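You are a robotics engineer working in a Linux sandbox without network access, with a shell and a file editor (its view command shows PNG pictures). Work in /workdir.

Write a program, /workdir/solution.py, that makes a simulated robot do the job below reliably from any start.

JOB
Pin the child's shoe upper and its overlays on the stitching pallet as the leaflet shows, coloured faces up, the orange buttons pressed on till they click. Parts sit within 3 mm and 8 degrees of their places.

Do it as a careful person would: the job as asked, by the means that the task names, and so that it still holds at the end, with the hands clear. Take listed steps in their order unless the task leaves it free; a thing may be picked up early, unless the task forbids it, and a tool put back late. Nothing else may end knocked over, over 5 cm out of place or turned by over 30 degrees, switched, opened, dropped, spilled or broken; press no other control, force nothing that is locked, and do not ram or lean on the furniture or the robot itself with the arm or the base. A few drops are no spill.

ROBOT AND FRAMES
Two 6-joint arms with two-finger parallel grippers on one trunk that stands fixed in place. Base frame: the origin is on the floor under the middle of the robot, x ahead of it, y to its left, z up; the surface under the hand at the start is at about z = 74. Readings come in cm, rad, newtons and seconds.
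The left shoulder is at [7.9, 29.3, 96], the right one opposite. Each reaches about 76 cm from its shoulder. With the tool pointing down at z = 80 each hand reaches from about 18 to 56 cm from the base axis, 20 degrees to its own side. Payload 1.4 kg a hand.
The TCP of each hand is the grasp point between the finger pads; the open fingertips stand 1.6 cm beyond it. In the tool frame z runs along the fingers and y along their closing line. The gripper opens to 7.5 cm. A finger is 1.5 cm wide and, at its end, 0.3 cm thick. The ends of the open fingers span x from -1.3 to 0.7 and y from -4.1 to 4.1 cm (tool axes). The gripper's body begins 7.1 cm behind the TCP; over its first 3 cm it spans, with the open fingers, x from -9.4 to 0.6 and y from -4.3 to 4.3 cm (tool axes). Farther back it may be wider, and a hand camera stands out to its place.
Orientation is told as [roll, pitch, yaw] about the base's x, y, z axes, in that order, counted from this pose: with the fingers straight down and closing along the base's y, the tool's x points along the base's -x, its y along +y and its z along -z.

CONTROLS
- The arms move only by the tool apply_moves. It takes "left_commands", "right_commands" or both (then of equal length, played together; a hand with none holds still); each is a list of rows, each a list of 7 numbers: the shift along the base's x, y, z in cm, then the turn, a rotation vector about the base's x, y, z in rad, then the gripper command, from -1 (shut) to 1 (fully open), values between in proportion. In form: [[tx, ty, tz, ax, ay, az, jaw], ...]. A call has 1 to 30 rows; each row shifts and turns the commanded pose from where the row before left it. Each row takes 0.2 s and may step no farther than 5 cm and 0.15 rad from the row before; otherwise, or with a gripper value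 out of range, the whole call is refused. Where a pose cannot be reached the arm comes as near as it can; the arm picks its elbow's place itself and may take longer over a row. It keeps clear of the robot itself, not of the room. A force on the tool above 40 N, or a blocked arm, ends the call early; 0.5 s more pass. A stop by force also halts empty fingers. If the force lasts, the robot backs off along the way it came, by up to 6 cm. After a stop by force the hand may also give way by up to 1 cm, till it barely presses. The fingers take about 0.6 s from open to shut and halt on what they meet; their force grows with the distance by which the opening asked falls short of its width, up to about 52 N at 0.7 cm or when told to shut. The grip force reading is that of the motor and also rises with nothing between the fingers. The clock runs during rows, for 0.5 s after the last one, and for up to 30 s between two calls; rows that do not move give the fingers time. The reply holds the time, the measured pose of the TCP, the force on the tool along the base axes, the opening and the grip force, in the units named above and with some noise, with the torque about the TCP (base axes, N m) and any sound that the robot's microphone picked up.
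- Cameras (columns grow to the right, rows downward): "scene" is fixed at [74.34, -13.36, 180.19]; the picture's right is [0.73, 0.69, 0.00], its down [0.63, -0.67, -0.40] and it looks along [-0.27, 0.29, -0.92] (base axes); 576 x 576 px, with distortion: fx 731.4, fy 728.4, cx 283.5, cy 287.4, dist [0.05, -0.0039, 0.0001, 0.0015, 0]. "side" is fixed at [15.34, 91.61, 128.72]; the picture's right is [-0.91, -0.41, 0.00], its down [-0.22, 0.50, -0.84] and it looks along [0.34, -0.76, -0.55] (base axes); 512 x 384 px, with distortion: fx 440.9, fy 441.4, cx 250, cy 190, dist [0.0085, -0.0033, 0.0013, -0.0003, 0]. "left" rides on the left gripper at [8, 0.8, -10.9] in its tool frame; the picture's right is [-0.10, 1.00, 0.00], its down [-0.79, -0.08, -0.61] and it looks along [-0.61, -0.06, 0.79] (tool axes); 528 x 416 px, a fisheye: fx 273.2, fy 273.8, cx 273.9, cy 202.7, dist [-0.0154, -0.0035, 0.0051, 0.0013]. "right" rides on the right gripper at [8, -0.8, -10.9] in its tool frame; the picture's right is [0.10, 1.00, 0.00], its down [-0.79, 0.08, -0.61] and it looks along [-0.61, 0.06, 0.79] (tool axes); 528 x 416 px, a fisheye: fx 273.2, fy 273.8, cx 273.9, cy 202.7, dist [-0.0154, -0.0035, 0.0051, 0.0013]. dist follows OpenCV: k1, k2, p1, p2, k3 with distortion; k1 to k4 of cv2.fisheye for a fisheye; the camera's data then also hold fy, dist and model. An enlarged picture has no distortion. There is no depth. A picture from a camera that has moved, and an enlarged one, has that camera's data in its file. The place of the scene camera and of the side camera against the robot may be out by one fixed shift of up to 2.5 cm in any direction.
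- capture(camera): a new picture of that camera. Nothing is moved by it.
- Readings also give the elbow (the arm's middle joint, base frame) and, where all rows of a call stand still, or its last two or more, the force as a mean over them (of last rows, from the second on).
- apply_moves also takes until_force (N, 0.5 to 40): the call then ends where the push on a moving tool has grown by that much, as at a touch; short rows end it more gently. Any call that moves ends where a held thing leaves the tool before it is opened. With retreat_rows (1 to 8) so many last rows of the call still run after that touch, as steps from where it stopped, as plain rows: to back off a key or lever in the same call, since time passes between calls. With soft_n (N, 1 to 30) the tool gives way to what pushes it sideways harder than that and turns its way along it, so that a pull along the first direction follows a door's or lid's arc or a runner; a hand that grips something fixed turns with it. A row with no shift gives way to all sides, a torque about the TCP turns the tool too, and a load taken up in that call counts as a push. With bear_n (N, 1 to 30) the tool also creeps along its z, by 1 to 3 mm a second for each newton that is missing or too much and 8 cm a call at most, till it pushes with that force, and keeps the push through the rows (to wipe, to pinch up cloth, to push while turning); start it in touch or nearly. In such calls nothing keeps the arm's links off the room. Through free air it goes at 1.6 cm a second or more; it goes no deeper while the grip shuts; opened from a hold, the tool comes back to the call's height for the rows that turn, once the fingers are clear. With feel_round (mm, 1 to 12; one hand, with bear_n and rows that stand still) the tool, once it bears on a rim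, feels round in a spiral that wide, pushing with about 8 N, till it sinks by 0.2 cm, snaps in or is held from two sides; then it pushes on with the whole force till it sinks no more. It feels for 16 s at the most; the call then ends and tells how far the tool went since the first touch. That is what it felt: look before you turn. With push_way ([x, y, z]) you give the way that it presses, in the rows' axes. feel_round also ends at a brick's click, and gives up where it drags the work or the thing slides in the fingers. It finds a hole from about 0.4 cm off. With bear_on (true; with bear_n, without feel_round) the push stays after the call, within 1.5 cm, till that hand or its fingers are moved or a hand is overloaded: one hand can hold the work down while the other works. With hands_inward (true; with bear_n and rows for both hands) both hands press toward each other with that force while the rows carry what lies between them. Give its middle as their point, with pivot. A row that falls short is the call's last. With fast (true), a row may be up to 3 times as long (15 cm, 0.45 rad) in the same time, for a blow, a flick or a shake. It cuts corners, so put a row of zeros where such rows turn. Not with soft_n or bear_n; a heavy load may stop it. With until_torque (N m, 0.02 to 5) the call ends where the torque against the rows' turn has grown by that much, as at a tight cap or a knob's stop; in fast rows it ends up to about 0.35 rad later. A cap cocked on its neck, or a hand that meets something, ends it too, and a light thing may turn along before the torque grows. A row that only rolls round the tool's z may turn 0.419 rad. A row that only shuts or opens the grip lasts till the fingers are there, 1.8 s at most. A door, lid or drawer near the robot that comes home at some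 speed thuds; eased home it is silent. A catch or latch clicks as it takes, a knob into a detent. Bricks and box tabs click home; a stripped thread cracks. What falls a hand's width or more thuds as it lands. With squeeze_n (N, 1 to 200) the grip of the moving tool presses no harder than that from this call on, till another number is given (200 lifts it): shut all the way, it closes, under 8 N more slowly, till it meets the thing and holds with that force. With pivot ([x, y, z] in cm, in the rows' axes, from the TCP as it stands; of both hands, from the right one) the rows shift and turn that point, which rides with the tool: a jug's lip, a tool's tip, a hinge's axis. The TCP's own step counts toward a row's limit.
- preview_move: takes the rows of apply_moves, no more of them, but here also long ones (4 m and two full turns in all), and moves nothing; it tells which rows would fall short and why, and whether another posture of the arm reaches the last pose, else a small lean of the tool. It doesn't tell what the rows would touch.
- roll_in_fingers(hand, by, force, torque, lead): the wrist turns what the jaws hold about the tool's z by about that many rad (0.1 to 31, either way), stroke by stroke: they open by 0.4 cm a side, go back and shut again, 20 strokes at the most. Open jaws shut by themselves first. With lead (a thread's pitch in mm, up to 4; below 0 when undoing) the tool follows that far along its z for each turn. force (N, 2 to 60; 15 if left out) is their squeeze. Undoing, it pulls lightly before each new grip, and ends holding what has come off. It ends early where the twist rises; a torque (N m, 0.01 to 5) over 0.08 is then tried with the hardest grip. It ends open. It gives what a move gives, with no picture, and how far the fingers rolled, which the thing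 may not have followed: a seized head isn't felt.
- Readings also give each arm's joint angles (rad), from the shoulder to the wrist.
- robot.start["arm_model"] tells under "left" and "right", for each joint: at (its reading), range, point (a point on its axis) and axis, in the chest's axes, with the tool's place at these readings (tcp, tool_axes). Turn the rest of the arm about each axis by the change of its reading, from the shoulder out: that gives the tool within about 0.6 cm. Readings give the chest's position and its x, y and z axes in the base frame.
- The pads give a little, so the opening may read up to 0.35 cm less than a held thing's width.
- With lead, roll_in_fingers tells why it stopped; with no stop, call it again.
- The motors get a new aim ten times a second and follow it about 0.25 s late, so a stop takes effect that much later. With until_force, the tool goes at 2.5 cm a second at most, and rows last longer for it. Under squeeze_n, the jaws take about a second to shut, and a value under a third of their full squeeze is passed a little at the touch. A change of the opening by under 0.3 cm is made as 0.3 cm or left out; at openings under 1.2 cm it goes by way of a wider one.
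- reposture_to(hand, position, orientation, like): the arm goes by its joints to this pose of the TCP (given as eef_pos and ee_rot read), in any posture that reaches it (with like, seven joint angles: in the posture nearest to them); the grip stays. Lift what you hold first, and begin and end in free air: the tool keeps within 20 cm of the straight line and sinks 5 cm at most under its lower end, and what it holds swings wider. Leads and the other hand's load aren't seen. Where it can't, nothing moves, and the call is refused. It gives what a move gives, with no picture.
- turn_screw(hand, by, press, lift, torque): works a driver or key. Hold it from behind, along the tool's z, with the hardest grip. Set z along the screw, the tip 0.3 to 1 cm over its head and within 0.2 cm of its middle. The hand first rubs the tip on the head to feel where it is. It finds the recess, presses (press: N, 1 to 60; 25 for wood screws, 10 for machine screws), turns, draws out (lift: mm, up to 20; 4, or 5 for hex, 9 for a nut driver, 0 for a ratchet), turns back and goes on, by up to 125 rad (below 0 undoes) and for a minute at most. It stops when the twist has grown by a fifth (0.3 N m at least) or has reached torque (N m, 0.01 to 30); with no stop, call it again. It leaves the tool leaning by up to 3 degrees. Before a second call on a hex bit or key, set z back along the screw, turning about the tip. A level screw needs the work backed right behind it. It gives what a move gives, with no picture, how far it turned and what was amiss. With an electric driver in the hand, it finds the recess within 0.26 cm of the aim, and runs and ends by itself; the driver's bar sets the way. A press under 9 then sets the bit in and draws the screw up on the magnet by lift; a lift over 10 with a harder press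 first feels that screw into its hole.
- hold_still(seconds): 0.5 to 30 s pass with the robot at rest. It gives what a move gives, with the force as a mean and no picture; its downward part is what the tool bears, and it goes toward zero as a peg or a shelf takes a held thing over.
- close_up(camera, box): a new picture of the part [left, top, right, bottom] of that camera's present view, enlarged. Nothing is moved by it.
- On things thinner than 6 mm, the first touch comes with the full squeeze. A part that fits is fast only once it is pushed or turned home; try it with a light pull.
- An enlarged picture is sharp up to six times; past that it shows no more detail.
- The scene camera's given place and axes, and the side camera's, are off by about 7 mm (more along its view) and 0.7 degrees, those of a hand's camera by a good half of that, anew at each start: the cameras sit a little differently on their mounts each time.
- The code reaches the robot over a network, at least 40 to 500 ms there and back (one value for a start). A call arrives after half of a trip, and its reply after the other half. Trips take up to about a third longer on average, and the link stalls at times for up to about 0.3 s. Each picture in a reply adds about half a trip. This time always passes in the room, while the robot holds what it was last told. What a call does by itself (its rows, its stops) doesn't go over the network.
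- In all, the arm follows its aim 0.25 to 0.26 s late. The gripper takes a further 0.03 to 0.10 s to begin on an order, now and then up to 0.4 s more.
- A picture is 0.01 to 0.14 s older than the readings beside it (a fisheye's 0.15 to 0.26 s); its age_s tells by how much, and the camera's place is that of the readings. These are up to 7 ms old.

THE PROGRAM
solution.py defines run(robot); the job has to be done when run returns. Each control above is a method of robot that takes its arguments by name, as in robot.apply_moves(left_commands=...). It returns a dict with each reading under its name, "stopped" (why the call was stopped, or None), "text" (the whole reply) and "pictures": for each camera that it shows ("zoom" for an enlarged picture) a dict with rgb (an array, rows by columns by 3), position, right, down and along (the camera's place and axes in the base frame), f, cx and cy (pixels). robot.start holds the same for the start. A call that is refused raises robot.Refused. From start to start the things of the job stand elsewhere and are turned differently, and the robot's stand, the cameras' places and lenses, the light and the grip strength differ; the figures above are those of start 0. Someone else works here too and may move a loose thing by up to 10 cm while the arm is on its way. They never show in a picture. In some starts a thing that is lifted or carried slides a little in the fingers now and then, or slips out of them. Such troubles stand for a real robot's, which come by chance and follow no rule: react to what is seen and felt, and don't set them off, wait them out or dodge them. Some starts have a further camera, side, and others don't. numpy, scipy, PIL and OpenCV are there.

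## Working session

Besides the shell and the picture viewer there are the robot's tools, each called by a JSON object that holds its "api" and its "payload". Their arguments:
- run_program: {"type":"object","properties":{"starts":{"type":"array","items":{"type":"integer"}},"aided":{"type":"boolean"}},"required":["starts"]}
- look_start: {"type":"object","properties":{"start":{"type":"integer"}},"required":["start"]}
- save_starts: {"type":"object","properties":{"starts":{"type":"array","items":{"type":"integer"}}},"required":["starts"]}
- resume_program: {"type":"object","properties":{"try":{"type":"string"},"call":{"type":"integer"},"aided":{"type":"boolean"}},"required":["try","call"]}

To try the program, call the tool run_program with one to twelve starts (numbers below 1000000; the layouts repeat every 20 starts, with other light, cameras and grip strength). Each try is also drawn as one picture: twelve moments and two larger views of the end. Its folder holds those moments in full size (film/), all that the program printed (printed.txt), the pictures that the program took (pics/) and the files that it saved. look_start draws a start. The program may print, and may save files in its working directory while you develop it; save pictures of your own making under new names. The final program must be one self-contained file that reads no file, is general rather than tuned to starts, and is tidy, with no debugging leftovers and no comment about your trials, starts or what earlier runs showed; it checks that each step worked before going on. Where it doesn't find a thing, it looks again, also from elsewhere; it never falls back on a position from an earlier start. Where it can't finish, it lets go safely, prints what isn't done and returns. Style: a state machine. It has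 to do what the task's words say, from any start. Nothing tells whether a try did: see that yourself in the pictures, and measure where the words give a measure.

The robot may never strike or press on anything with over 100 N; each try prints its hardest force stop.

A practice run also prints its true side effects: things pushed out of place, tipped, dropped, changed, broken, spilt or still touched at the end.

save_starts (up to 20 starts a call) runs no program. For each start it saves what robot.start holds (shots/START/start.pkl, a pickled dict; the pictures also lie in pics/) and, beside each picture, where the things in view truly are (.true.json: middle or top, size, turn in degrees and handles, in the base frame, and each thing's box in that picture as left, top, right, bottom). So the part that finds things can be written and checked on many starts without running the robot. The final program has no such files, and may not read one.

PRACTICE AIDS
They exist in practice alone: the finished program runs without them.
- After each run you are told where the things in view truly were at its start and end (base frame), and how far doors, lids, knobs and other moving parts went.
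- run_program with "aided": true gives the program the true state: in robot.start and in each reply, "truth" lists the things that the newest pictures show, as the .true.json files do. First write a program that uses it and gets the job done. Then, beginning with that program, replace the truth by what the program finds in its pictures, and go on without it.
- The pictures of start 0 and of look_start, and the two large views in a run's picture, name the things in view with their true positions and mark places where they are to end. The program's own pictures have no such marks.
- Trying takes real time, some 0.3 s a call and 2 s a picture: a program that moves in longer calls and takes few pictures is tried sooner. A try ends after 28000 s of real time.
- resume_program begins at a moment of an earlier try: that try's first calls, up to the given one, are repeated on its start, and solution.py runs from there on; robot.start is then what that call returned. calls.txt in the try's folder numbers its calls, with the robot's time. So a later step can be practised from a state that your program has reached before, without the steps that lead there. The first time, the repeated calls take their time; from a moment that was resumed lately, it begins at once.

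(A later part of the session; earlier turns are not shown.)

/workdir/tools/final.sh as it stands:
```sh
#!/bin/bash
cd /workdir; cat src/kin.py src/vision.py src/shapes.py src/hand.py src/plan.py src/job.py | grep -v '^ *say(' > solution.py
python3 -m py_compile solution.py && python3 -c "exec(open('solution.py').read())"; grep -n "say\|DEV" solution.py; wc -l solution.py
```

```bash
cd /workdir; cat src/job.py
```

```text
# ---------------------------------------------------------------- the job

BENCH, BENCH_SPAN = (47.0, 10.0), (28.0, 50.0)  # the middle and half the size of the area that is searched
KIT_RADIUS = 44.0  # things farther from the pallet belong to other work
TOP = {VAMP: 2.1, TOE_CAP: 1.85, EYESTAY: 1.85, PANEL: 1.85, BUTTON: 1.33}  # above the table, as laid out
LYING = [0.7, 0.7, 0.7, 0.035, 0.035, 0.1]  # slacks of a fit: a level part, a tilted one, one in the scene picture
ASKEW = [0.7, 0.7, 0.7, 0.25, 0.25, 0.25]
FROM_AFAR = [0.5, 0.5, 0.3, 0.01, 0.01, 0.1]
NUDGES = [(0.0, 0.0), (0.0, 0.0), (-0.14, 0.0), (0.14, 0.0), (0.0, 0.13), (0.0, -0.13)]  # aims at the pins, in turn
ROUNDS = 28  # of looking and planning, for one part
HARDEST_PRESS = 18.0  # newtons, on a button
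SAG = 0.13  # how far the soft arm sinks while the fingers shut


class Job:
    """A state machine: each state is a method that does one step, checks it and returns the next state."""

    def __init__(self, robot):
        self.robot = robot
        self.scene = Camera(robot, "scene")
        self.hands = [Hand(robot, side) for side in ("left", "right")]
        self.parked = set()
        self.todo = [(kind, seat) for kind, seats in STAGES for seat in seats]
        self.pinned = []
        self.pallet = self.hand = self.held = None

    def run(self, state):
        while state:
            say(state.__name__)
            try:
                state = state()
            except (Blocked, self.robot.Refused) as reason:
                print(f"{state.__name__} was stopped: {reason}")
                say("STOPPED", reason)
                state = self.after_stop(state)

    def after_stop(self, state):
        if state in (self.finish, self.let_go):
            return None if state == self.finish else self.survey
        if not self.holding or state == self.set_down:
            return self.failed(self.let_go)
        if self.kind is BUTTON and self.hand.clicked and state != self.release:
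            return self.release
        return self.set_down if state in (self.put_back, self.lay) else self.put_back

    def failed(self, state):
        """Makes the present hold less attractive for the next plan."""
        if self.hold:
            self.hold.cost += 1.0
        return state

    def tired(self):
        """Counts a round of work on the present part; tells whether there have been too many."""
        self.rounds += 1
        return self.rounds > ROUNDS

    @property
    def holding(self):
        return self.held is not None and self.hand.gap > 1.0

    @property
    def kind(self):
        return self.todo[0][0]

    @property
    def seats(self):
        return [seat for kind, seat in self.todo if kind is self.kind]

    def park(self, hand):
        if hand not in self.parked:
            heading = math.copysign(1.45, hand.chain.base[1])
            spot = hand.chain.base + 27 * np.array([math.cos(heading), math.sin(heading), 0])
            hand.travel(pose(tool_turn(0.6 * heading, 0), (*spot[:2], TABLE + 23)), TABLE + 14, 4.5)
            self.parked.add(hand)

    def use(self, hand):
        for other in self.hands:
            if other is not hand:
                self.park(other)
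        self.parked.discard(hand)
        self.hand = hand

    # ---- finding things

    def recognise(self, eye, wide, fit, tether=0.0):
        """Checks a level fit of the present part in an enlarged picture, against tilted ones if it is poor.

        Each cm that a fit lies from the guess counts `tether` against it.
        """
        def score(rival):
            return rival.share() - tether * np.linalg.norm((rival.pose - guess)[:3, 3])

        marks, guess = fit.marks, fit.guess
        views = eye.sharpen(wide, fit, self.kind)
        if score(fit) < 0.8:
            level = [fit, Fit(views, marks, guess, fit.slack, 0.15)]
            starts = [guess @ pose(turn(r), p) for r in [(0, 0, 0), (0.25, 0, 0), (-0.25, 0, 0), (0, 0.25, 0), (0, -0.25, 0)]
                      for p in [(0, 0, 0), (0.8, 0, 0), (-0.8, 0, 0), (0, 0.8, 0), (0, -0.8, 0)]]
            tilted = sorted((Fit([wide], marks, T, ASKEW, 0.8) for T in starts), key=Fit.share)[-5:]
            for rival in tilted:
                rival.refine(views, 0.25)
            say("  rivals", np.array([f.share() for f in level + tilted]))
            fit = max(level + tilted, key=lambda rival: score(rival) + 0.08 * (rival in level))
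        return fit, views

    def spot(self, eye, wide, middle, span, wanted, shunned=(), expected=()):
        """The places of parts of the present kind, not yet pinned, that a picture shows and an enlarged one confirms."""
        kind = self.kind
        tops = {TOP[kind]} if eye is self.scene else {kind.thick, max(TOP[kind], kind.thick + 1.4)}
        slack = FROM_AFAR if eye is self.scene else LYING
        tried = [self.pallet @ seat for done, seat in self.pinned if done is kind] + list(shunned)
        fits = [Fit([wide], kind.marks, inverse(eye.camera) @ T, slack, 0.7) for top in tops
                for T in search(wide, eye.camera, kind, (*middle, TABLE + top), span, wanted + len(tried) + 2)
                if apart(T, self.pallet) < KIT_RADIUS]
        if kind is not BUTTON and not any(fit.share() > 0.7 for fit in fits):
            fits += [Fit([wide], kind.marks, inverse(eye.camera) @ shifted(T, shift), ASKEW, 1.0)
                     for T in expected for shift in itertools.product((-1, 0, 1), repeat=3)]
        places = []
        for fit in sorted(fits, key=Fit.share, reverse=True):
            if len(places) < wanted and fit.share() > 0.2 and not any(kind.covers(T, eye.camera @ fit.pose) for T in tried):
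                fit, views = self.recognise(eye, wide, fit)
                seen = button_pose(eye.camera, views, fit, expected) if kind is BUTTON else fit.pose if fit.share() > 0.6 else None
                place = eye.camera @ (fit.pose if seen is None else seen)
                say(" spot", kind.name, place[:3, 3], "%.0f" % np.degrees(yaw_of(place)), "tilt %.0f" % np.degrees(tilt_of(place)), "%.2f" % fit.share(), fit=fit)
                settled = self.on_bench(place) if eye is self.scene else place
                if seen is not None and not any(kind.covers(T, place) for T in tried) and not (eye is self.scene and self.printed(settled)):
                    places.append(settled)
                tried.append(place)
        return places

    def printed(self, place):
        """Whether what looks like a button is far from both the bare table and the pallet, as the leaflet's are."""
        say("  away %.1f" % self.table.distance(place[:3, 3]), PALLET.covers(self.pallet, place))
        return self.kind is BUTTON and self.table.distance(place[:3, 3]) > 5.0 and not PALLET.covers(self.pallet, place)

    def on_bench(self, place):
        """A place seen from afar, moved along the line of sight to a height at which the part can lie; a slight tilt is left out."""
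        middle, half = carry(place, self.kind.middle), self.kind.thick / 2
        sight = middle - self.scene.camera[:3, 3]
        height = np.clip(middle[2], TABLE + half, TABLE + TOP[self.kind] + 0.8 - half)
        place = shifted(place, sight * (height - middle[2]) / sight[2])
        return rested(place) if self.kind is BUTTON or tilt_of(place) < 0.3 else place

    def survey_pallet(self, wide):
        """Finds the pallet in the scene picture and lays the frame of the work by it."""
        slack = [1.0, 1.0, 2.0, 0.02, 0.02, 0.05]
        fit = max((Fit([wide], PALLET.marks, inverse(wide.place) @ T, slack, 1.0)
                   for T in search(wide, wide.place, PALLET, (*BENCH, TABLE + 1), BENCH_SPAN, 3)), key=Fit.share, default=None)
        if not fit:
            return False
        views = self.scene.sharpen(wide, fit, PALLET)
        sight = unit(fit.pose[:3, 3])
        fit = max((Fit(views, PALLET.marks, shifted(fit.pose, k * sight), slack, 0.2) for k in (0, -1, 1, -2, 2)), key=Fit.share)
        seen = fit.pose
        say(" scene pallet", (wide.place @ seen)[:3, 3], "%.2f" % fit.share(), fit=fit)
        if fit.share() < 0.5:
            return False
        if self.pallet is None:
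            lines = [Fit(views[1:], [PRINTED_LINE], T, [0.2, 0.2, 0.2, 0.005, 0.005, 0.01], 0.3) for T in PALLET.alike(seen)]
            say(" lines", [round(f.share(), 2) for f in lines])
            seen = max(lines, key=Fit.share).guess
        else:
            seen = PALLET.nearest_alike(seen, inverse(wide.place) @ self.pallet)
        self.pallet = flat_pose(*(wide.place @ seen)[:2, 3], TABLE + 1, yaw_of(wide.place @ seen))
        self.scene.camera = self.pallet @ inverse(seen)
        return True

    def see_pallet(self, views):
        """Measures the pallet with the working hand's camera; tells whether it was seen."""
        hand = self.hand
        marks = [*PALLET.marks, PIN_TIPS, PINNED_VAMP if self.pinned else PRINTED_LINE]
        if self.holding and self.kind is BUTTON and self.seat is not None:
            views = views + self.pin_views(views[0])
        fit = measure_pallet(hand, views, self.pallet, marks)
        if fit:
            hand.anchor(fit.pose, self.pallet)
            self.pallet = hand.camera @ fit.pose
        return fit is not None

    def pin_views(self, wide):
        """Enlarged pictures of the nearest pins to the left and to the right of the held part."""
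        hand = self.hand
        nearest = PIN_TIPS.points[np.argsort(np.linalg.norm(PINS - self.target[:2, 3], axis=1))]
        pins = carry(inverse(hand.camera) @ self.pallet, nearest)
        pins = pins[wide.shows(wide.project(pins), 8)]
        left = carry(hand.mount, pins)[:, 1] < 0
        views = [hand.zoom(wide, pins[side][:3]) for side in (left, ~left) if side.any()]
        self.mask(views, inverse(hand.mount) @ self.held)
        return views

    def mask(self, views, seen):
        for view, rim in itertools.product(views, self.kind.rims):
            view.hide(carry(seen, rim), 0.08)

    def track(self, guess, held=False):
        """The present part near a guess, in the camera's frame, or None; and the pictures."""
        hand, kind = self.hand, self.kind
        wide, guess = hand.look(), inverse(hand.camera) @ guess
        fit, views = self.recognise(hand, wide, Fit([wide], kind.held_marks if held else kind.marks, guess, LYING, 0.5), 0.1 * held)
        say(" part", (hand.camera @ fit.pose)[:3, 3], "tilt", np.degrees((hand.camera @ fit.pose)[:2, 2]).round(1), "moved", hand.camera[:3, :3] @ (fit.pose - guess)[:3, 3], [fit.agreeing([m]) for m in fit.marks], fit=fit)
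        if fit.share() < 0.5:
            return None, views
        seen = kind.nearest_alike(fit.pose, guess)
        self.mask(views, seen)
        return seen, views

    def see_held(self):
        """Measures how the part sits in the fingers; gives the pictures, or None if it is not seen there."""
        hand = self.hand
        seen, views = self.track(hand.tool @ self.held, held=True) if self.holding else (None, None)
        if seen is None:
            return None
        self.held = hand.mount @ seen
        return views

    def overhang(self):
        """How far the finger tips reach below the held part."""
        return -self.kind.thick - self.hold.tips(inverse(self.held))[:, 2].min()

    def offsets(self, place):
        """How far each hole is beside its pin, and how high above the pin's tip."""
        holes = carry(inverse(self.pallet) @ place, self.kind.holes)
        miss = (holes - carry(self.target, self.kind.holes))[:, :2]
        say(" miss", miss[np.argmax(np.linalg.norm(miss, axis=1))], "mean", miss.mean(axis=0), "z", holes[:, 2].min().round(2), holes[:, 2].max().round(2))
        return miss, holes[:, 2] - PIN_HEIGHT

    def lies_on_seat(self):
        """Looks whether the present part lies flat on a seat, and ticks that seat off.

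        The toe cap's outer edge merges with the vamp's, so it is measured less closely.
        """
        beside, above = (0.5, 0.75) if self.kind is TOE_CAP else (0.3, 0.45)
        seen, views = self.track(self.place)
        if seen is None or not self.see_pallet(views):
            return False
        self.place = self.hand.camera @ seen
        local = inverse(self.pallet) @ self.place
        for seat in self.seats:
            off = carry(local, self.kind.holes) - carry(self.kind.nearest_alike(seat, local), self.kind.holes)
            say(" seat", off.mean(axis=0), "%.2f %.2f" % (np.linalg.norm(off[:, :2], axis=1).max(), off[:, 2].max()))
            if np.linalg.norm(off[:, :2], axis=1).max() < beside and off[:, 2].max() < above:
                self.tick_off(seat)
                return True
        return False

    def tick_off(self, seat):
        say("PINNED", self.kind.name)
        self.pinned.append((self.kind, seat))
        self.todo = [step for step in self.todo if step[1] is not seat]

    def over_pins(self, height, nudge=(0.0, 0.0)):
        """The tool pose that has the held part's holes this far above the pins' tips."""
        kind, tool = self.kind, inverse(self.held)
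        seat = self.pallet @ shifted(self.target, (*nudge, PIN_HEIGHT + kind.thick + height - self.target[2, 3]))
        if kind is BUTTON:
            seat = kind.nearest_alike(seat, seat @ self.hold.tool @ self.held)
        if self.hand.room(seat @ self.tilt @ tool) < 0.6:
            self.tilt = self.hold.tilts(seat[None], tool)[0][0]
        return seat @ self.tilt @ tool

    def in_sight(self, along, across):
        """A shift on the pallet, given along and across the camera's line of sight."""
        x, y = unit((inverse(self.pallet) @ self.hand.tool - inverse(self.pallet) @ self.hand.camera)[:2, 3])
        return np.array([along * x - across * y, along * y + across * x])

    # ---- states: looking and planning

    def begin_part(self):
        if not self.todo:
            return self.finish
        self.holds, self.hold = holds_of(self.hands, self.kind), None
        self.rounds, self.tilted_tries, self.deeper = 0, 0, 0.0
        self.missed, self.bumps, self.untouched = [], [], []
        return self.survey

    def survey(self):
        if self.tired():
            return self.finish
        for hand in self.hands:
            self.park(hand)
        wide = self.scene.look()
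        if not self.survey_pallet(wide):
            return self.survey
        border = carry(self.pallet, at_height(spread(1.13 * PALLET.outline, 1.0)[0], 0))
        self.table = BareTable(wide, self.scene.camera, TABLE, border)
        found = self.spot(self.scene, wide, BENCH, BENCH_SPAN, len(self.seats), self.missed)
        self.places = [place for place in found if any(apart(place, other) < 1.0 for other in self.untouched)] or found
        if not all(hand.anchored for hand in self.hands):
            return self.study
        return self.plan if self.places else self.scan

    def look_from(self, hand, heading, radius, height, lean=0.1):
        self.use(hand)
        hand.jaw = 1.0
        spot = hand.chain.base + radius * np.array([math.cos(heading), math.sin(heading), 0])
        hand.travel(pose(tool_turn(heading, lean), (*spot[:2], TABLE + height)), TABLE + 14, 4.5)
        if not hand.calibrated:
            hand.calibrate(hand.look())
            say(" mount", hand.calibrated, hand.mount[:3, 3])
        return hand.look()

    def study(self):
        """Each hand measures its camera's mount on its fingers, and its readings on the pallet."""
        for hand in reversed(self.hands):
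            if not hand.anchored:
                x, y = (self.pallet[:3, 3] - hand.chain.base)[:2]
                lean = np.interp(math.hypot(x, y), [48, 70], [0.1, 0.5])
                radius = min(math.hypot(x, y), 48) + 16 * lean - 2 - self.rounds % 8
                heading = math.atan2(y, x) + 0.08 * (self.rounds % 3 - 1)
                wide = self.look_from(hand, heading, radius, 12 + 10 * lean, lean)
                close = hand.zoom(wide, carry(inverse(hand.camera) @ self.pallet, PALLET.rims[0]))
                if not (hand.calibrated and self.see_pallet([wide, close])):
                    return self.survey
                say(" bias", hand.bias, np.degrees(turn_vector(hand.level)))
        return self.plan if self.places else self.scan

    def scan(self):
        """Looks for the next part with the hands' cameras."""
        for hand in self.hands:
            for heading, radius in itertools.product((0.0, -0.5, 0.5), (44, 26)):
                wide = self.look_from(hand, heading * np.sign(hand.chain.base[1]), radius, 15)
                self.places = self.spot(hand, wide, carry(hand.tool, (0, 0, 15))[:2], 15, len(self.seats), self.missed)
                if self.places:
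                    return self.plan
        self.missed = []
        self.rounds += ROUNDS // 4
        return self.survey

    def resting_spots(self):
        """Where the present part can be put down for a new grip, and what each hold costs there."""
        kind = self.kind
        if kind is VAMP:
            place = self.places[0]
            return np.array([turned_about(place, place[:3, 3], (0, 0, angle)) for angle in np.arange(0.3, 6.1, 0.15)]), 0.0
        spots = self.table.spots(kind, TABLE + kind.thick, self.pallet[:2, 3] * [1, 0.5] - [8, 0], 24)
        clear = np.array([self.table.room(carry_all(spots, hold.fingers)) > 0.4 for hold in self.holds])
        return spots, np.where(clear, 1.5 / np.clip(self.table.room(carry_all(spots, kind.rims[0])), 0.25, 2.0), NEVER)

    def askew(self, place):
        return tilt_of(place) > (0.65 if self.kind is BUTTON else 0.15)

    def next_move(self):
        """A tilted overlay is taken with fingers that follow its tilt or, if it is steep or that has failed, with level ones."""
        kind, flat = self.kind, [place for place in self.places if not self.askew(place)]
        if not flat and kind is BUTTON:
            return tipping_move(self.hands, self.places[0], self.pallet, self.bumps, self.table, self.resting_spots()[0])
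        task = self.seats, self.pallet, self.bumps
        move = cheapest_move(kind, self.holds, flat or self.places, *task)
        if move.cost >= REGRIP + 4:
            move = cheapest_move(kind, self.holds, flat or self.places, *task, *self.resting_spots())
        steep = abs((move.place @ move.hold.tool)[2, 1]) > 0.47
        if not flat and kind is not VAMP and (move.cost >= 30 or self.tilted_tries % 3 in ((0, 1) if steep else (2,))):
            level = fetching_move(kind, self.holds, self.places[0], *task, *self.resting_spots())
            return level if level.cost < NEVER else move
        return move

    def plan(self):
        if self.tired():
            return self.finish
        move = self.next_move()
        if move.cost >= NEVER:
            print(f"The {self.kind.name} or its place is out of reach.")
            self.missed.append(move.place)
            self.rounds += ROUNDS // 7
            return self.survey
        say(" move", self.kind.name, move.hold.hand.name, "lean", move.hold.lean, "width", move.hold.width, "cost %.1f" % move.cost, move.place[:2, 3], "->", move.goal[:2, 3], move.seat is not None)
        _, self.place, self.hold, self.goal, self.seat = move
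        self.target = inverse(self.pallet) @ self.goal
        return self.reach

    # ---- states: taking a part

    def reach(self):
        hand, kind = self.hold.hand, self.kind
        self.use(hand)
        hand.jaw = 1.0
        hand.travel(hand.eased(raised(self.place @ self.hold.tool, HOVER)), TABLE + 11, 4.5)
        found = self.spot(hand, hand.look(), self.place[:2, 3], 3.0, 1, expected=[self.place])
        if not found:
            self.missed.append(self.place)
            hand.anchored = False
            return self.failed(self.survey)
        planned, self.place = self.place, kind.nearest_alike(found[0], self.place)
        if kind is not BUTTON and PALLET.covers(self.pallet, self.place) and self.lies_on_seat():
            return self.begin_part
        before, now = self.hold.crowding(np.array([planned, self.place]), self.pallet)
        if now > before or self.askew(inverse(planned) @ self.place) or hand.room(hand.eased(self.place @ self.hold.tool)) < 0.1:
            self.places = [self.place]
            return self.plan
        return self.straddle

    def straddle(self):
        """Brings the open fingers down on both sides of the part."""
        hand, hold = self.hand, self.hold
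        self.tilted_tries += self.askew(self.place)
        hand.jaw = min(1.0, 2 * (hold.width + (1.0 if self.deeper > 0 or self.bumps else 1.5)) / OPEN - 1)
        spare = SAG if self.kind not in (VAMP, BUTTON) and self.place[2, 3] > TABLE + 1.0 else 0.0
        for step in range(5):
            hand.go(raised(hand.eased(self.place @ hold.tool), hold.dip + 0.7))
            lying = self.kind is BUTTON or tilt_of(self.place) < 0.07
            seen, _ = self.track(rested(self.place) if lying else self.place)
            if seen is None:
                break
            self.place = hand.camera @ seen
            off = hold.tips(hand.tool) - hold.tips(self.place @ hold.tool)
            say("  off", off.mean(axis=0), off[1] - off[0])
            if np.linalg.norm(off[:, :2], axis=1).max() < 0.25 + 0.05 * step and np.ptp(off[:, 2]) < 0.1 + 0.05 * step:
                hand.sink(off[:, 2].mean() + self.deeper - spare, pushes=2)
                off = (hold.tips(hand.tool) - hold.tips(self.place @ hold.tool)).mean(axis=0)
                say(" at grip", off, hand.force)
                if abs(off @ hand.tool[:3, 1]) < 0.3 + 0.08 * step and off[2] < 0.6 + spare:
                    return self.pinch
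                if off[2] > 0.75 + spare:
                    self.bumps.append(hold.landing(self.place[None])[0])
                    break
                hand.rise(hold.dip)
        return self.failed(self.let_go)

    def pinch(self):
        """Shuts the fingers and checks the grip before the part is lifted."""
        hand = self.hand
        tilted = self.kind not in (VAMP, BUTTON) and self.askew(self.place)
        if tilted:
            hand.open_to(self.hold.width + 0.4)
            hand.sink((self.hold.tips(hand.tool) - self.hold.tips(self.place @ self.hold.tool))[:, 2].mean())
        self.held, hand.clicked = inverse(hand.tool) @ self.place, False
        hand.open_to(0, squeeze=20)
        say(" gap", hand.gap, "width", self.hold.width)
        on_edge = hand.gap < self.hold.width - 0.45 or abs(self.held[1, 2]) > 0.45
        if tilted and on_edge and not self.hold.encloses_pin(self.place, self.pallet):
            return self.lay_over
        pinning = self.seat is not None
        if abs(hand.gap - self.hold.width) > 0.45 or pinning and not self.see_held():
            self.deeper = min(self.deeper + 0.12, 0.3)
            return self.failed(self.let_go)
        say(" overhang %.2f" % self.overhang())
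        if pinning and self.overhang() > self.hold.overhang:
            self.deeper = max(self.deeper - 0.15, -0.3)
            return self.let_go
        return self.lift

    def lift(self):
        self.hand.rise(2.0)
        self.attempt, self.tilt = 0, np.eye(4)
        if not self.see_held() and not self.holding:
            return self.failed(self.let_go)
        return self.lay if self.seat is None else self.bring

    def put_back(self):
        """Gives up this grip: the part goes onto the table or, failing that, back where it came from."""
        self.hand.rise(2.0)
        self.goal = self.place
        if self.kind is not VAMP and self.seat is not None:
            spots, awkward = self.resting_spots()
            costs = self.hold.strain(spots) + awkward[self.holds.index(self.hold)]
            if np.min(costs, initial=NEVER) < NEVER:
                self.goal = spots[np.argmin(costs)]
        return self.failed(self.lay)

    def lay(self):
        """Carries the part to where it is to be put down and taken anew."""
        hand = self.hand
        goal = self.goal @ inverse(self.held)
        hand.travel(hand.eased(raised(goal, 3.0)), goal[2, 3] + (3.0 if self.kind is VAMP else 5.2), 2.5)
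        views = self.see_held()
        if views:
            self.see_pallet(views)
        if self.holding:
            hand.go(hand.eased(raised(self.goal @ inverse(self.held), 1.0)))
        return self.set_down

    def lay_over(self):
        """A tilted part that the fingers have turned on edge is let go aslant, so that it falls with its face up."""
        hand = self.hand
        goal = self.hold.aslant(np.sign(self.place[:2, 2] @ hand.tool[:2, 1]), self.table, self.resting_spots()[0])
        if goal is not None:
            hand.rise(3.0)
            hand.travel(raised(goal, 2.0), goal[2, 3] + 7.0, 2.5)
            hand.feel_down(2.8)
            say(" over", (hand.tool - goal)[:3, 3], hand.force, hand.gap)
            self.held = None
            hand.open_to(hand.gap + 1.2)
            hand.withdraw(3.0)
        return self.let_go

    def set_down(self):
        if self.holding:
            self.hand.feel_down((self.hand.tool @ self.held - self.goal)[2, 3] + (0.1 if self.kind is VAMP else 1.3))
        say(" laid", (self.hand.tool @ self.held - self.goal)[:3, 3], self.hand.force)
        return self.let_go

    def let_go(self):
        """Opens the fingers where they are and lifts them clear. A part that has slipped out waits till its twin is out of the way."""
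        if self.held is not None:
            self.untouched = [] if self.holding else [place for place in self.places if apart(place, self.place) > 3.0]
            self.held = None
            self.hand.open_to(max(self.hand.gap + 1.0, self.hold.width + 0.8))
        if self.hand:
            self.hand.rise(3.0)
        return self.survey

    # ---- states: pinning it

    def bring(self):
        goal = self.over_pins(2.0)
        self.hand.travel(goal, max(goal[2, 3] + 0.8, self.hand.tool[2, 3]), 2.5)
        return self.align

    def align(self):
        """Steers the holes over the pins by the hand's camera."""
        hand, nudge, blind = self.hand, self.in_sight(*NUDGES[self.attempt]), 0
        for step in range(10):
            views = self.see_held()
            if not self.holding:
                return self.let_go
            if not (views and self.see_pallet(views)):
                blind += 1
                if blind > 3:
                    break
                hand.go(self.over_pins(1.0 + 0.7 * blind, self.in_sight(*[(1.5, 0.0), (-1.0, 2.0), (-1.0, -2.0)][blind - 1])))
                continue
            miss, heights = self.offsets(hand.tool @ self.held)
            if np.linalg.norm(miss - nudge, axis=1).max() < 0.075 + 0.01 * step and heights.min() < 0.55:
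                return self.lower
            close = heights.min() < 1.4
            goal = self.over_pins(0.25 + np.ptp(heights) / 2 if close else 0.8, nudge)
            if hand.room(goal) < 0.0 or self.overhang() > self.hold.overhang + 0.1:
                break
            if close and apart(goal, hand.tool) < 2.0:
                hand.steer(goal, carry(self.held, self.kind.holes), 0.055)
            else:
                hand.travel(goal, goal[2, 3] + 2.0, 2.5)
        return self.put_back

    def lower(self):
        hand = self.hand
        hand.sink(self.offsets(hand.tool @ self.held)[1].mean() + 0.55)
        say(" force", hand.force)
        if self.kind is BUTTON and hand.clicked:
            return self.release
        views = self.see_held()
        if not self.holding:
            return self.release
        if views:
            self.see_pallet(views)
        miss, heights = self.offsets(hand.tool @ self.held)
        if heights.max() < -0.17 and np.linalg.norm(miss, axis=1).max() < (0.45 if heights.max() < -0.35 else 0.25):
            return self.press if self.kind is BUTTON else self.release
        return self.lift_off

    def lift_off(self):
        self.hand.rise(1.3)
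        self.attempt += 1
        return self.align if self.attempt < len(NUDGES) else self.put_back

    def press(self):
        """Pushes the button on, a little harder each time, till it is heard to click."""
        hand = self.hand
        hand.open_to(0, squeeze=200)
        pushed = 0.0
        while not hand.clicked and pushed < 4.5 and np.linalg.norm(hand.force) < HARDEST_PRESS and self.holding:
            hand.swing(-0.7, 0.35)
            pushed += 0.7
            say(" pressed", pushed, hand.tool[:3, 3], hand.force, hand.clicked)
        hand.swing(pushed, 0.7)
        say(" eased", hand.tool[:3, 3], hand.force)
        return self.release if hand.clicked or not self.holding else self.check_press

    def check_press(self):
        """A button that has not clicked is home only if it is seen to have got there."""
        views = self.see_held()
        if views and self.see_pallet(views):
            miss, heights = self.offsets(self.hand.tool @ self.held)
            self.hand.clicked = np.linalg.norm(miss) < 0.3 and heights[0] < LAYER - PIN_HEIGHT + 0.1
        return self.release if self.hand.clicked else self.lift_off

    def release(self):
        """Lets the part slide down its pins and checks that it lies on its seat."""
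        hand = self.hand
        self.held, self.place = None, self.pallet @ self.target
        hand.open_to(self.hold.width + 0.8)
        hand.rise(3.0)
        if self.kind is BUTTON and hand.clicked:
            self.tick_off(self.seat)
        elif self.kind is BUTTON or not self.lies_on_seat():
            return self.failed(self.survey)
        return self.begin_part

    def finish(self):
        for kind, _ in self.todo:
            print(f"Not done: the {kind.name} is not pinned.")
        for hand in self.hands:
            self.park(hand)


def run(robot):
    job = Job(robot)
    job.run(job.begin_part)
```

```bash
cd /workdir; cp -r src src_bak11; tools/final.sh; awk 'length>140{print FILENAME": "FNR": "length}' solution.py; python3 -m pyflakes solution.py 2>&1 | head; sed -n 1,175p solution.py
```

```text
757:    Seen aslant, a standing button and a fallen one have much the same outline, so the `expected` places have a say.
1813 solution.py
python3.13: No module named pyflakes
"""Pins a shoe upper and its overlays on the stitching pallet and presses the three buttons on.

The order is the leaflet's: vamp, toe cap, eyestays, side panels, buttons. `Job` is the state machine; each part goes

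    survey -> plan -> reach -> straddle -> pinch -> lift -> bring -> align -> lower (-> press) -> release,

by way of the table (lay -> set_down -> let_go) where no single grip reaches from the part to its pins.
Things are found and measured by fitting their outlines to the pictures. Lengths are in cm, angles in radians
unless they are a grip's heading or lean, and poses are 4 x 4 matrices.
"""

import collections
import copy
import itertools
import math

import cv2
import numpy as np
from scipy.ndimage import gaussian_filter1d
from scipy.spatial.transform import Rotation

UP = np.array([0.0, 0.0, 1.0])
TOOL_DOWN = np.diag([-1.0, 1.0, -1.0])


# ---------------------------------------------------------------- rigid poses

def unit(v):
    return v / np.linalg.norm(v, axis=-1, keepdims=True)


def turn(vector):
    return cv2.Rodrigues(np.asarray(vector, float))[0]


def turn_vector(R):
    return Rotation.from_matrix(R).as_rotvec()


def pose(R=None, p=(0.0, 0.0, 0.0)):
    T = np.eye(4)
    if R is not None:
        T[:3, :3] = R
    T[:3, 3] = p
    return T


def flat_pose(x, y, z, yaw):
    return pose(turn([0, 0, yaw]), (x, y, z))


def inverse(T):
    return pose(T[:3, :3].T, -T[:3, :3].T @ T[:3, 3])


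def carry(T, points):
    return np.asarray(points, float) @ T[:3, :3].T + T[:3, 3]


def carry_all(poses, points):
    return points @ np.swapaxes(poses[:, :3, :3], 1, 2) + poses[:, None, :3, 3]


def shifted(T, shift):
    return pose(p=shift) @ T


def raised(T, height):
    return shifted(T, (0.0, 0.0, height))


def turned_about(T, point, vector):
    R = turn(vector)
    return pose(R, point - R @ point) @ T


def apart(a, b):
    return np.linalg.norm((a - b)[:2, 3])


def yaw_of(T):
    return math.atan2(T[1, 0] - T[0, 1], T[0, 0] + T[1, 1])


def tilt_of(T):
    return math.acos(np.clip(T[2, 2], -1, 1))


def levelled(T):
    return flat_pose(*T[:3, 3], yaw_of(T))


def rested(T):
    """The pose with its z axis turned to the nearest of upright, level and upside down."""
    tilt = tilt_of(T)
    return turned_about(T, T[:3, 3], unit(np.cross(UP, T[:3, 2]) + 1e-9) * (round(2 * tilt / math.pi) * math.pi / 2 - tilt))


def tool_turn(yaw, lean):
    """Tool axes with a level closing line, the fingers leaning towards the heading `yaw`."""
    return turn([0, 0, yaw]) @ turn([0, -lean, 0]) @ TOOL_DOWN


# ---------------------------------------------------------------- arm geometry

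class Chain:
    """Closed-form inverse kinematics of one arm, built from the robot's own arm model."""

    def __init__(self, model, chest):
        joints = [0, 1, 3, 4, 5, 6]
        point = np.array(model["point"])[joints] + chest
        axis = np.array(model["axis"])[joints]
        self.limits = np.array(model["range"])[joints]
        home = pose(np.array(model["tool_axes"]).T, np.array(model["tcp"]) + chest)
        wrist = point[5] + axis[5] * ((point[4] - point[5]) @ axis[5])
        self.base = np.array([point[0][0], point[0][1], point[1][2]])
        self.offset = np.linalg.norm((point[1] - point[0])[:2])
        self.upper = np.linalg.norm(point[2] - point[1])
        self.lower = np.linalg.norm(point[3] - point[2])
        self.drop = np.linalg.norm(wrist - point[3])
        self.wrist = carry(inverse(home), wrist)
        out = unit((wrist - self.base) * [1, 1, 0])
        side = np.cross(UP, out)
        self.signs = np.sign([axis[0] @ UP, axis[1] @ side, axis[2] @ side, axis[3] @ side,
                              axis[4] @ out, axis[5] @ home[:3, 2]])
        self.zero = np.array(model["at"])[joints] - self.signs * self._shape(home)[0]

    def _shape(self, T):
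        x, y, z = np.moveaxis(T[..., :3, :3] @ self.wrist + T[..., :3, 3] - self.base, -1, 0)
        heading = np.arctan2(y, x)
        cos, sin = np.cos(heading)[..., None], np.sin(heading)[..., None]
        out, side, up = cos * T[..., 0, :3] + sin * T[..., 1, :3], cos * T[..., 1, :3] - sin * T[..., 0, :3], T[..., 2, :3]
        pitch = np.arctan2(-out[..., 2], -up[..., 2])
        hinge = np.cos(pitch)[..., None] * out - np.sin(pitch)[..., None] * up
        r = np.hypot(x, y) - self.offset + self.drop * np.sin(pitch)
        h = z + self.drop * np.cos(pitch)
        span = np.hypot(r, h)
        bend = np.arccos(np.clip((span ** 2 - self.upper ** 2 - self.lower ** 2) / (2 * self.upper * self.lower), -1, 1))
        upper = -np.arctan2(h, r) - np.arctan2(self.lower * np.sin(bend), self.upper + self.lower * np.cos(bend))
        angles = [heading, upper, bend, pitch - upper - bend, np.arcsin(np.clip(side[..., 2], -1, 1)),
                  np.arctan2(hinge[..., 1], -hinge[..., 0])]
        return np.stack(angles, -1), self.upper + self.lower - span

    def solve(self, T):
        """Joint angles for a tool pose, and how many cm the arm could still stretch."""
        angles, spare = self._shape(T)
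        return self.zero + self.signs * angles, spare

    def tool(self, q):
        """The tool pose at these joint angles."""
        heading, upper, bend, flex, side, roll = self.signs * (q - self.zero)
        pitch = upper + bend + flex
        r = self.offset + self.upper * math.cos(upper) + self.lower * math.cos(upper + bend) - self.drop * math.sin(pitch)
        h = -self.upper * math.sin(upper) - self.lower * math.sin(upper + bend) - self.drop * math.cos(pitch)
        swing = turn([0, 0, heading])
        R = swing @ turn([0, pitch, 0]) @ turn([side, 0, 0]) @ TOOL_DOWN @ turn([0, 0, roll])
        return pose(R, self.base + swing @ [r, 0, h] - R @ self.wrist)

    def margin(self, T):
        """Room left to the nearest limit, in cm of stretch or tenths of a radian."""
        q, spare = self.solve(T)
        return np.minimum(spare, 10 * np.min(np.minimum(q - self.limits[:, 0], self.limits[:, 1] - q), axis=-1))


# ---------------------------------------------------------------- pictures

def logs(rgb):
    v = np.log(rgb + 6.0)
    return v[..., 1], v[..., 0] - v[..., 1], v[..., 2] - v[..., 1]


def green(rgb):
    _, r, b = logs(rgb)
    return -r - 0.5 * b
```

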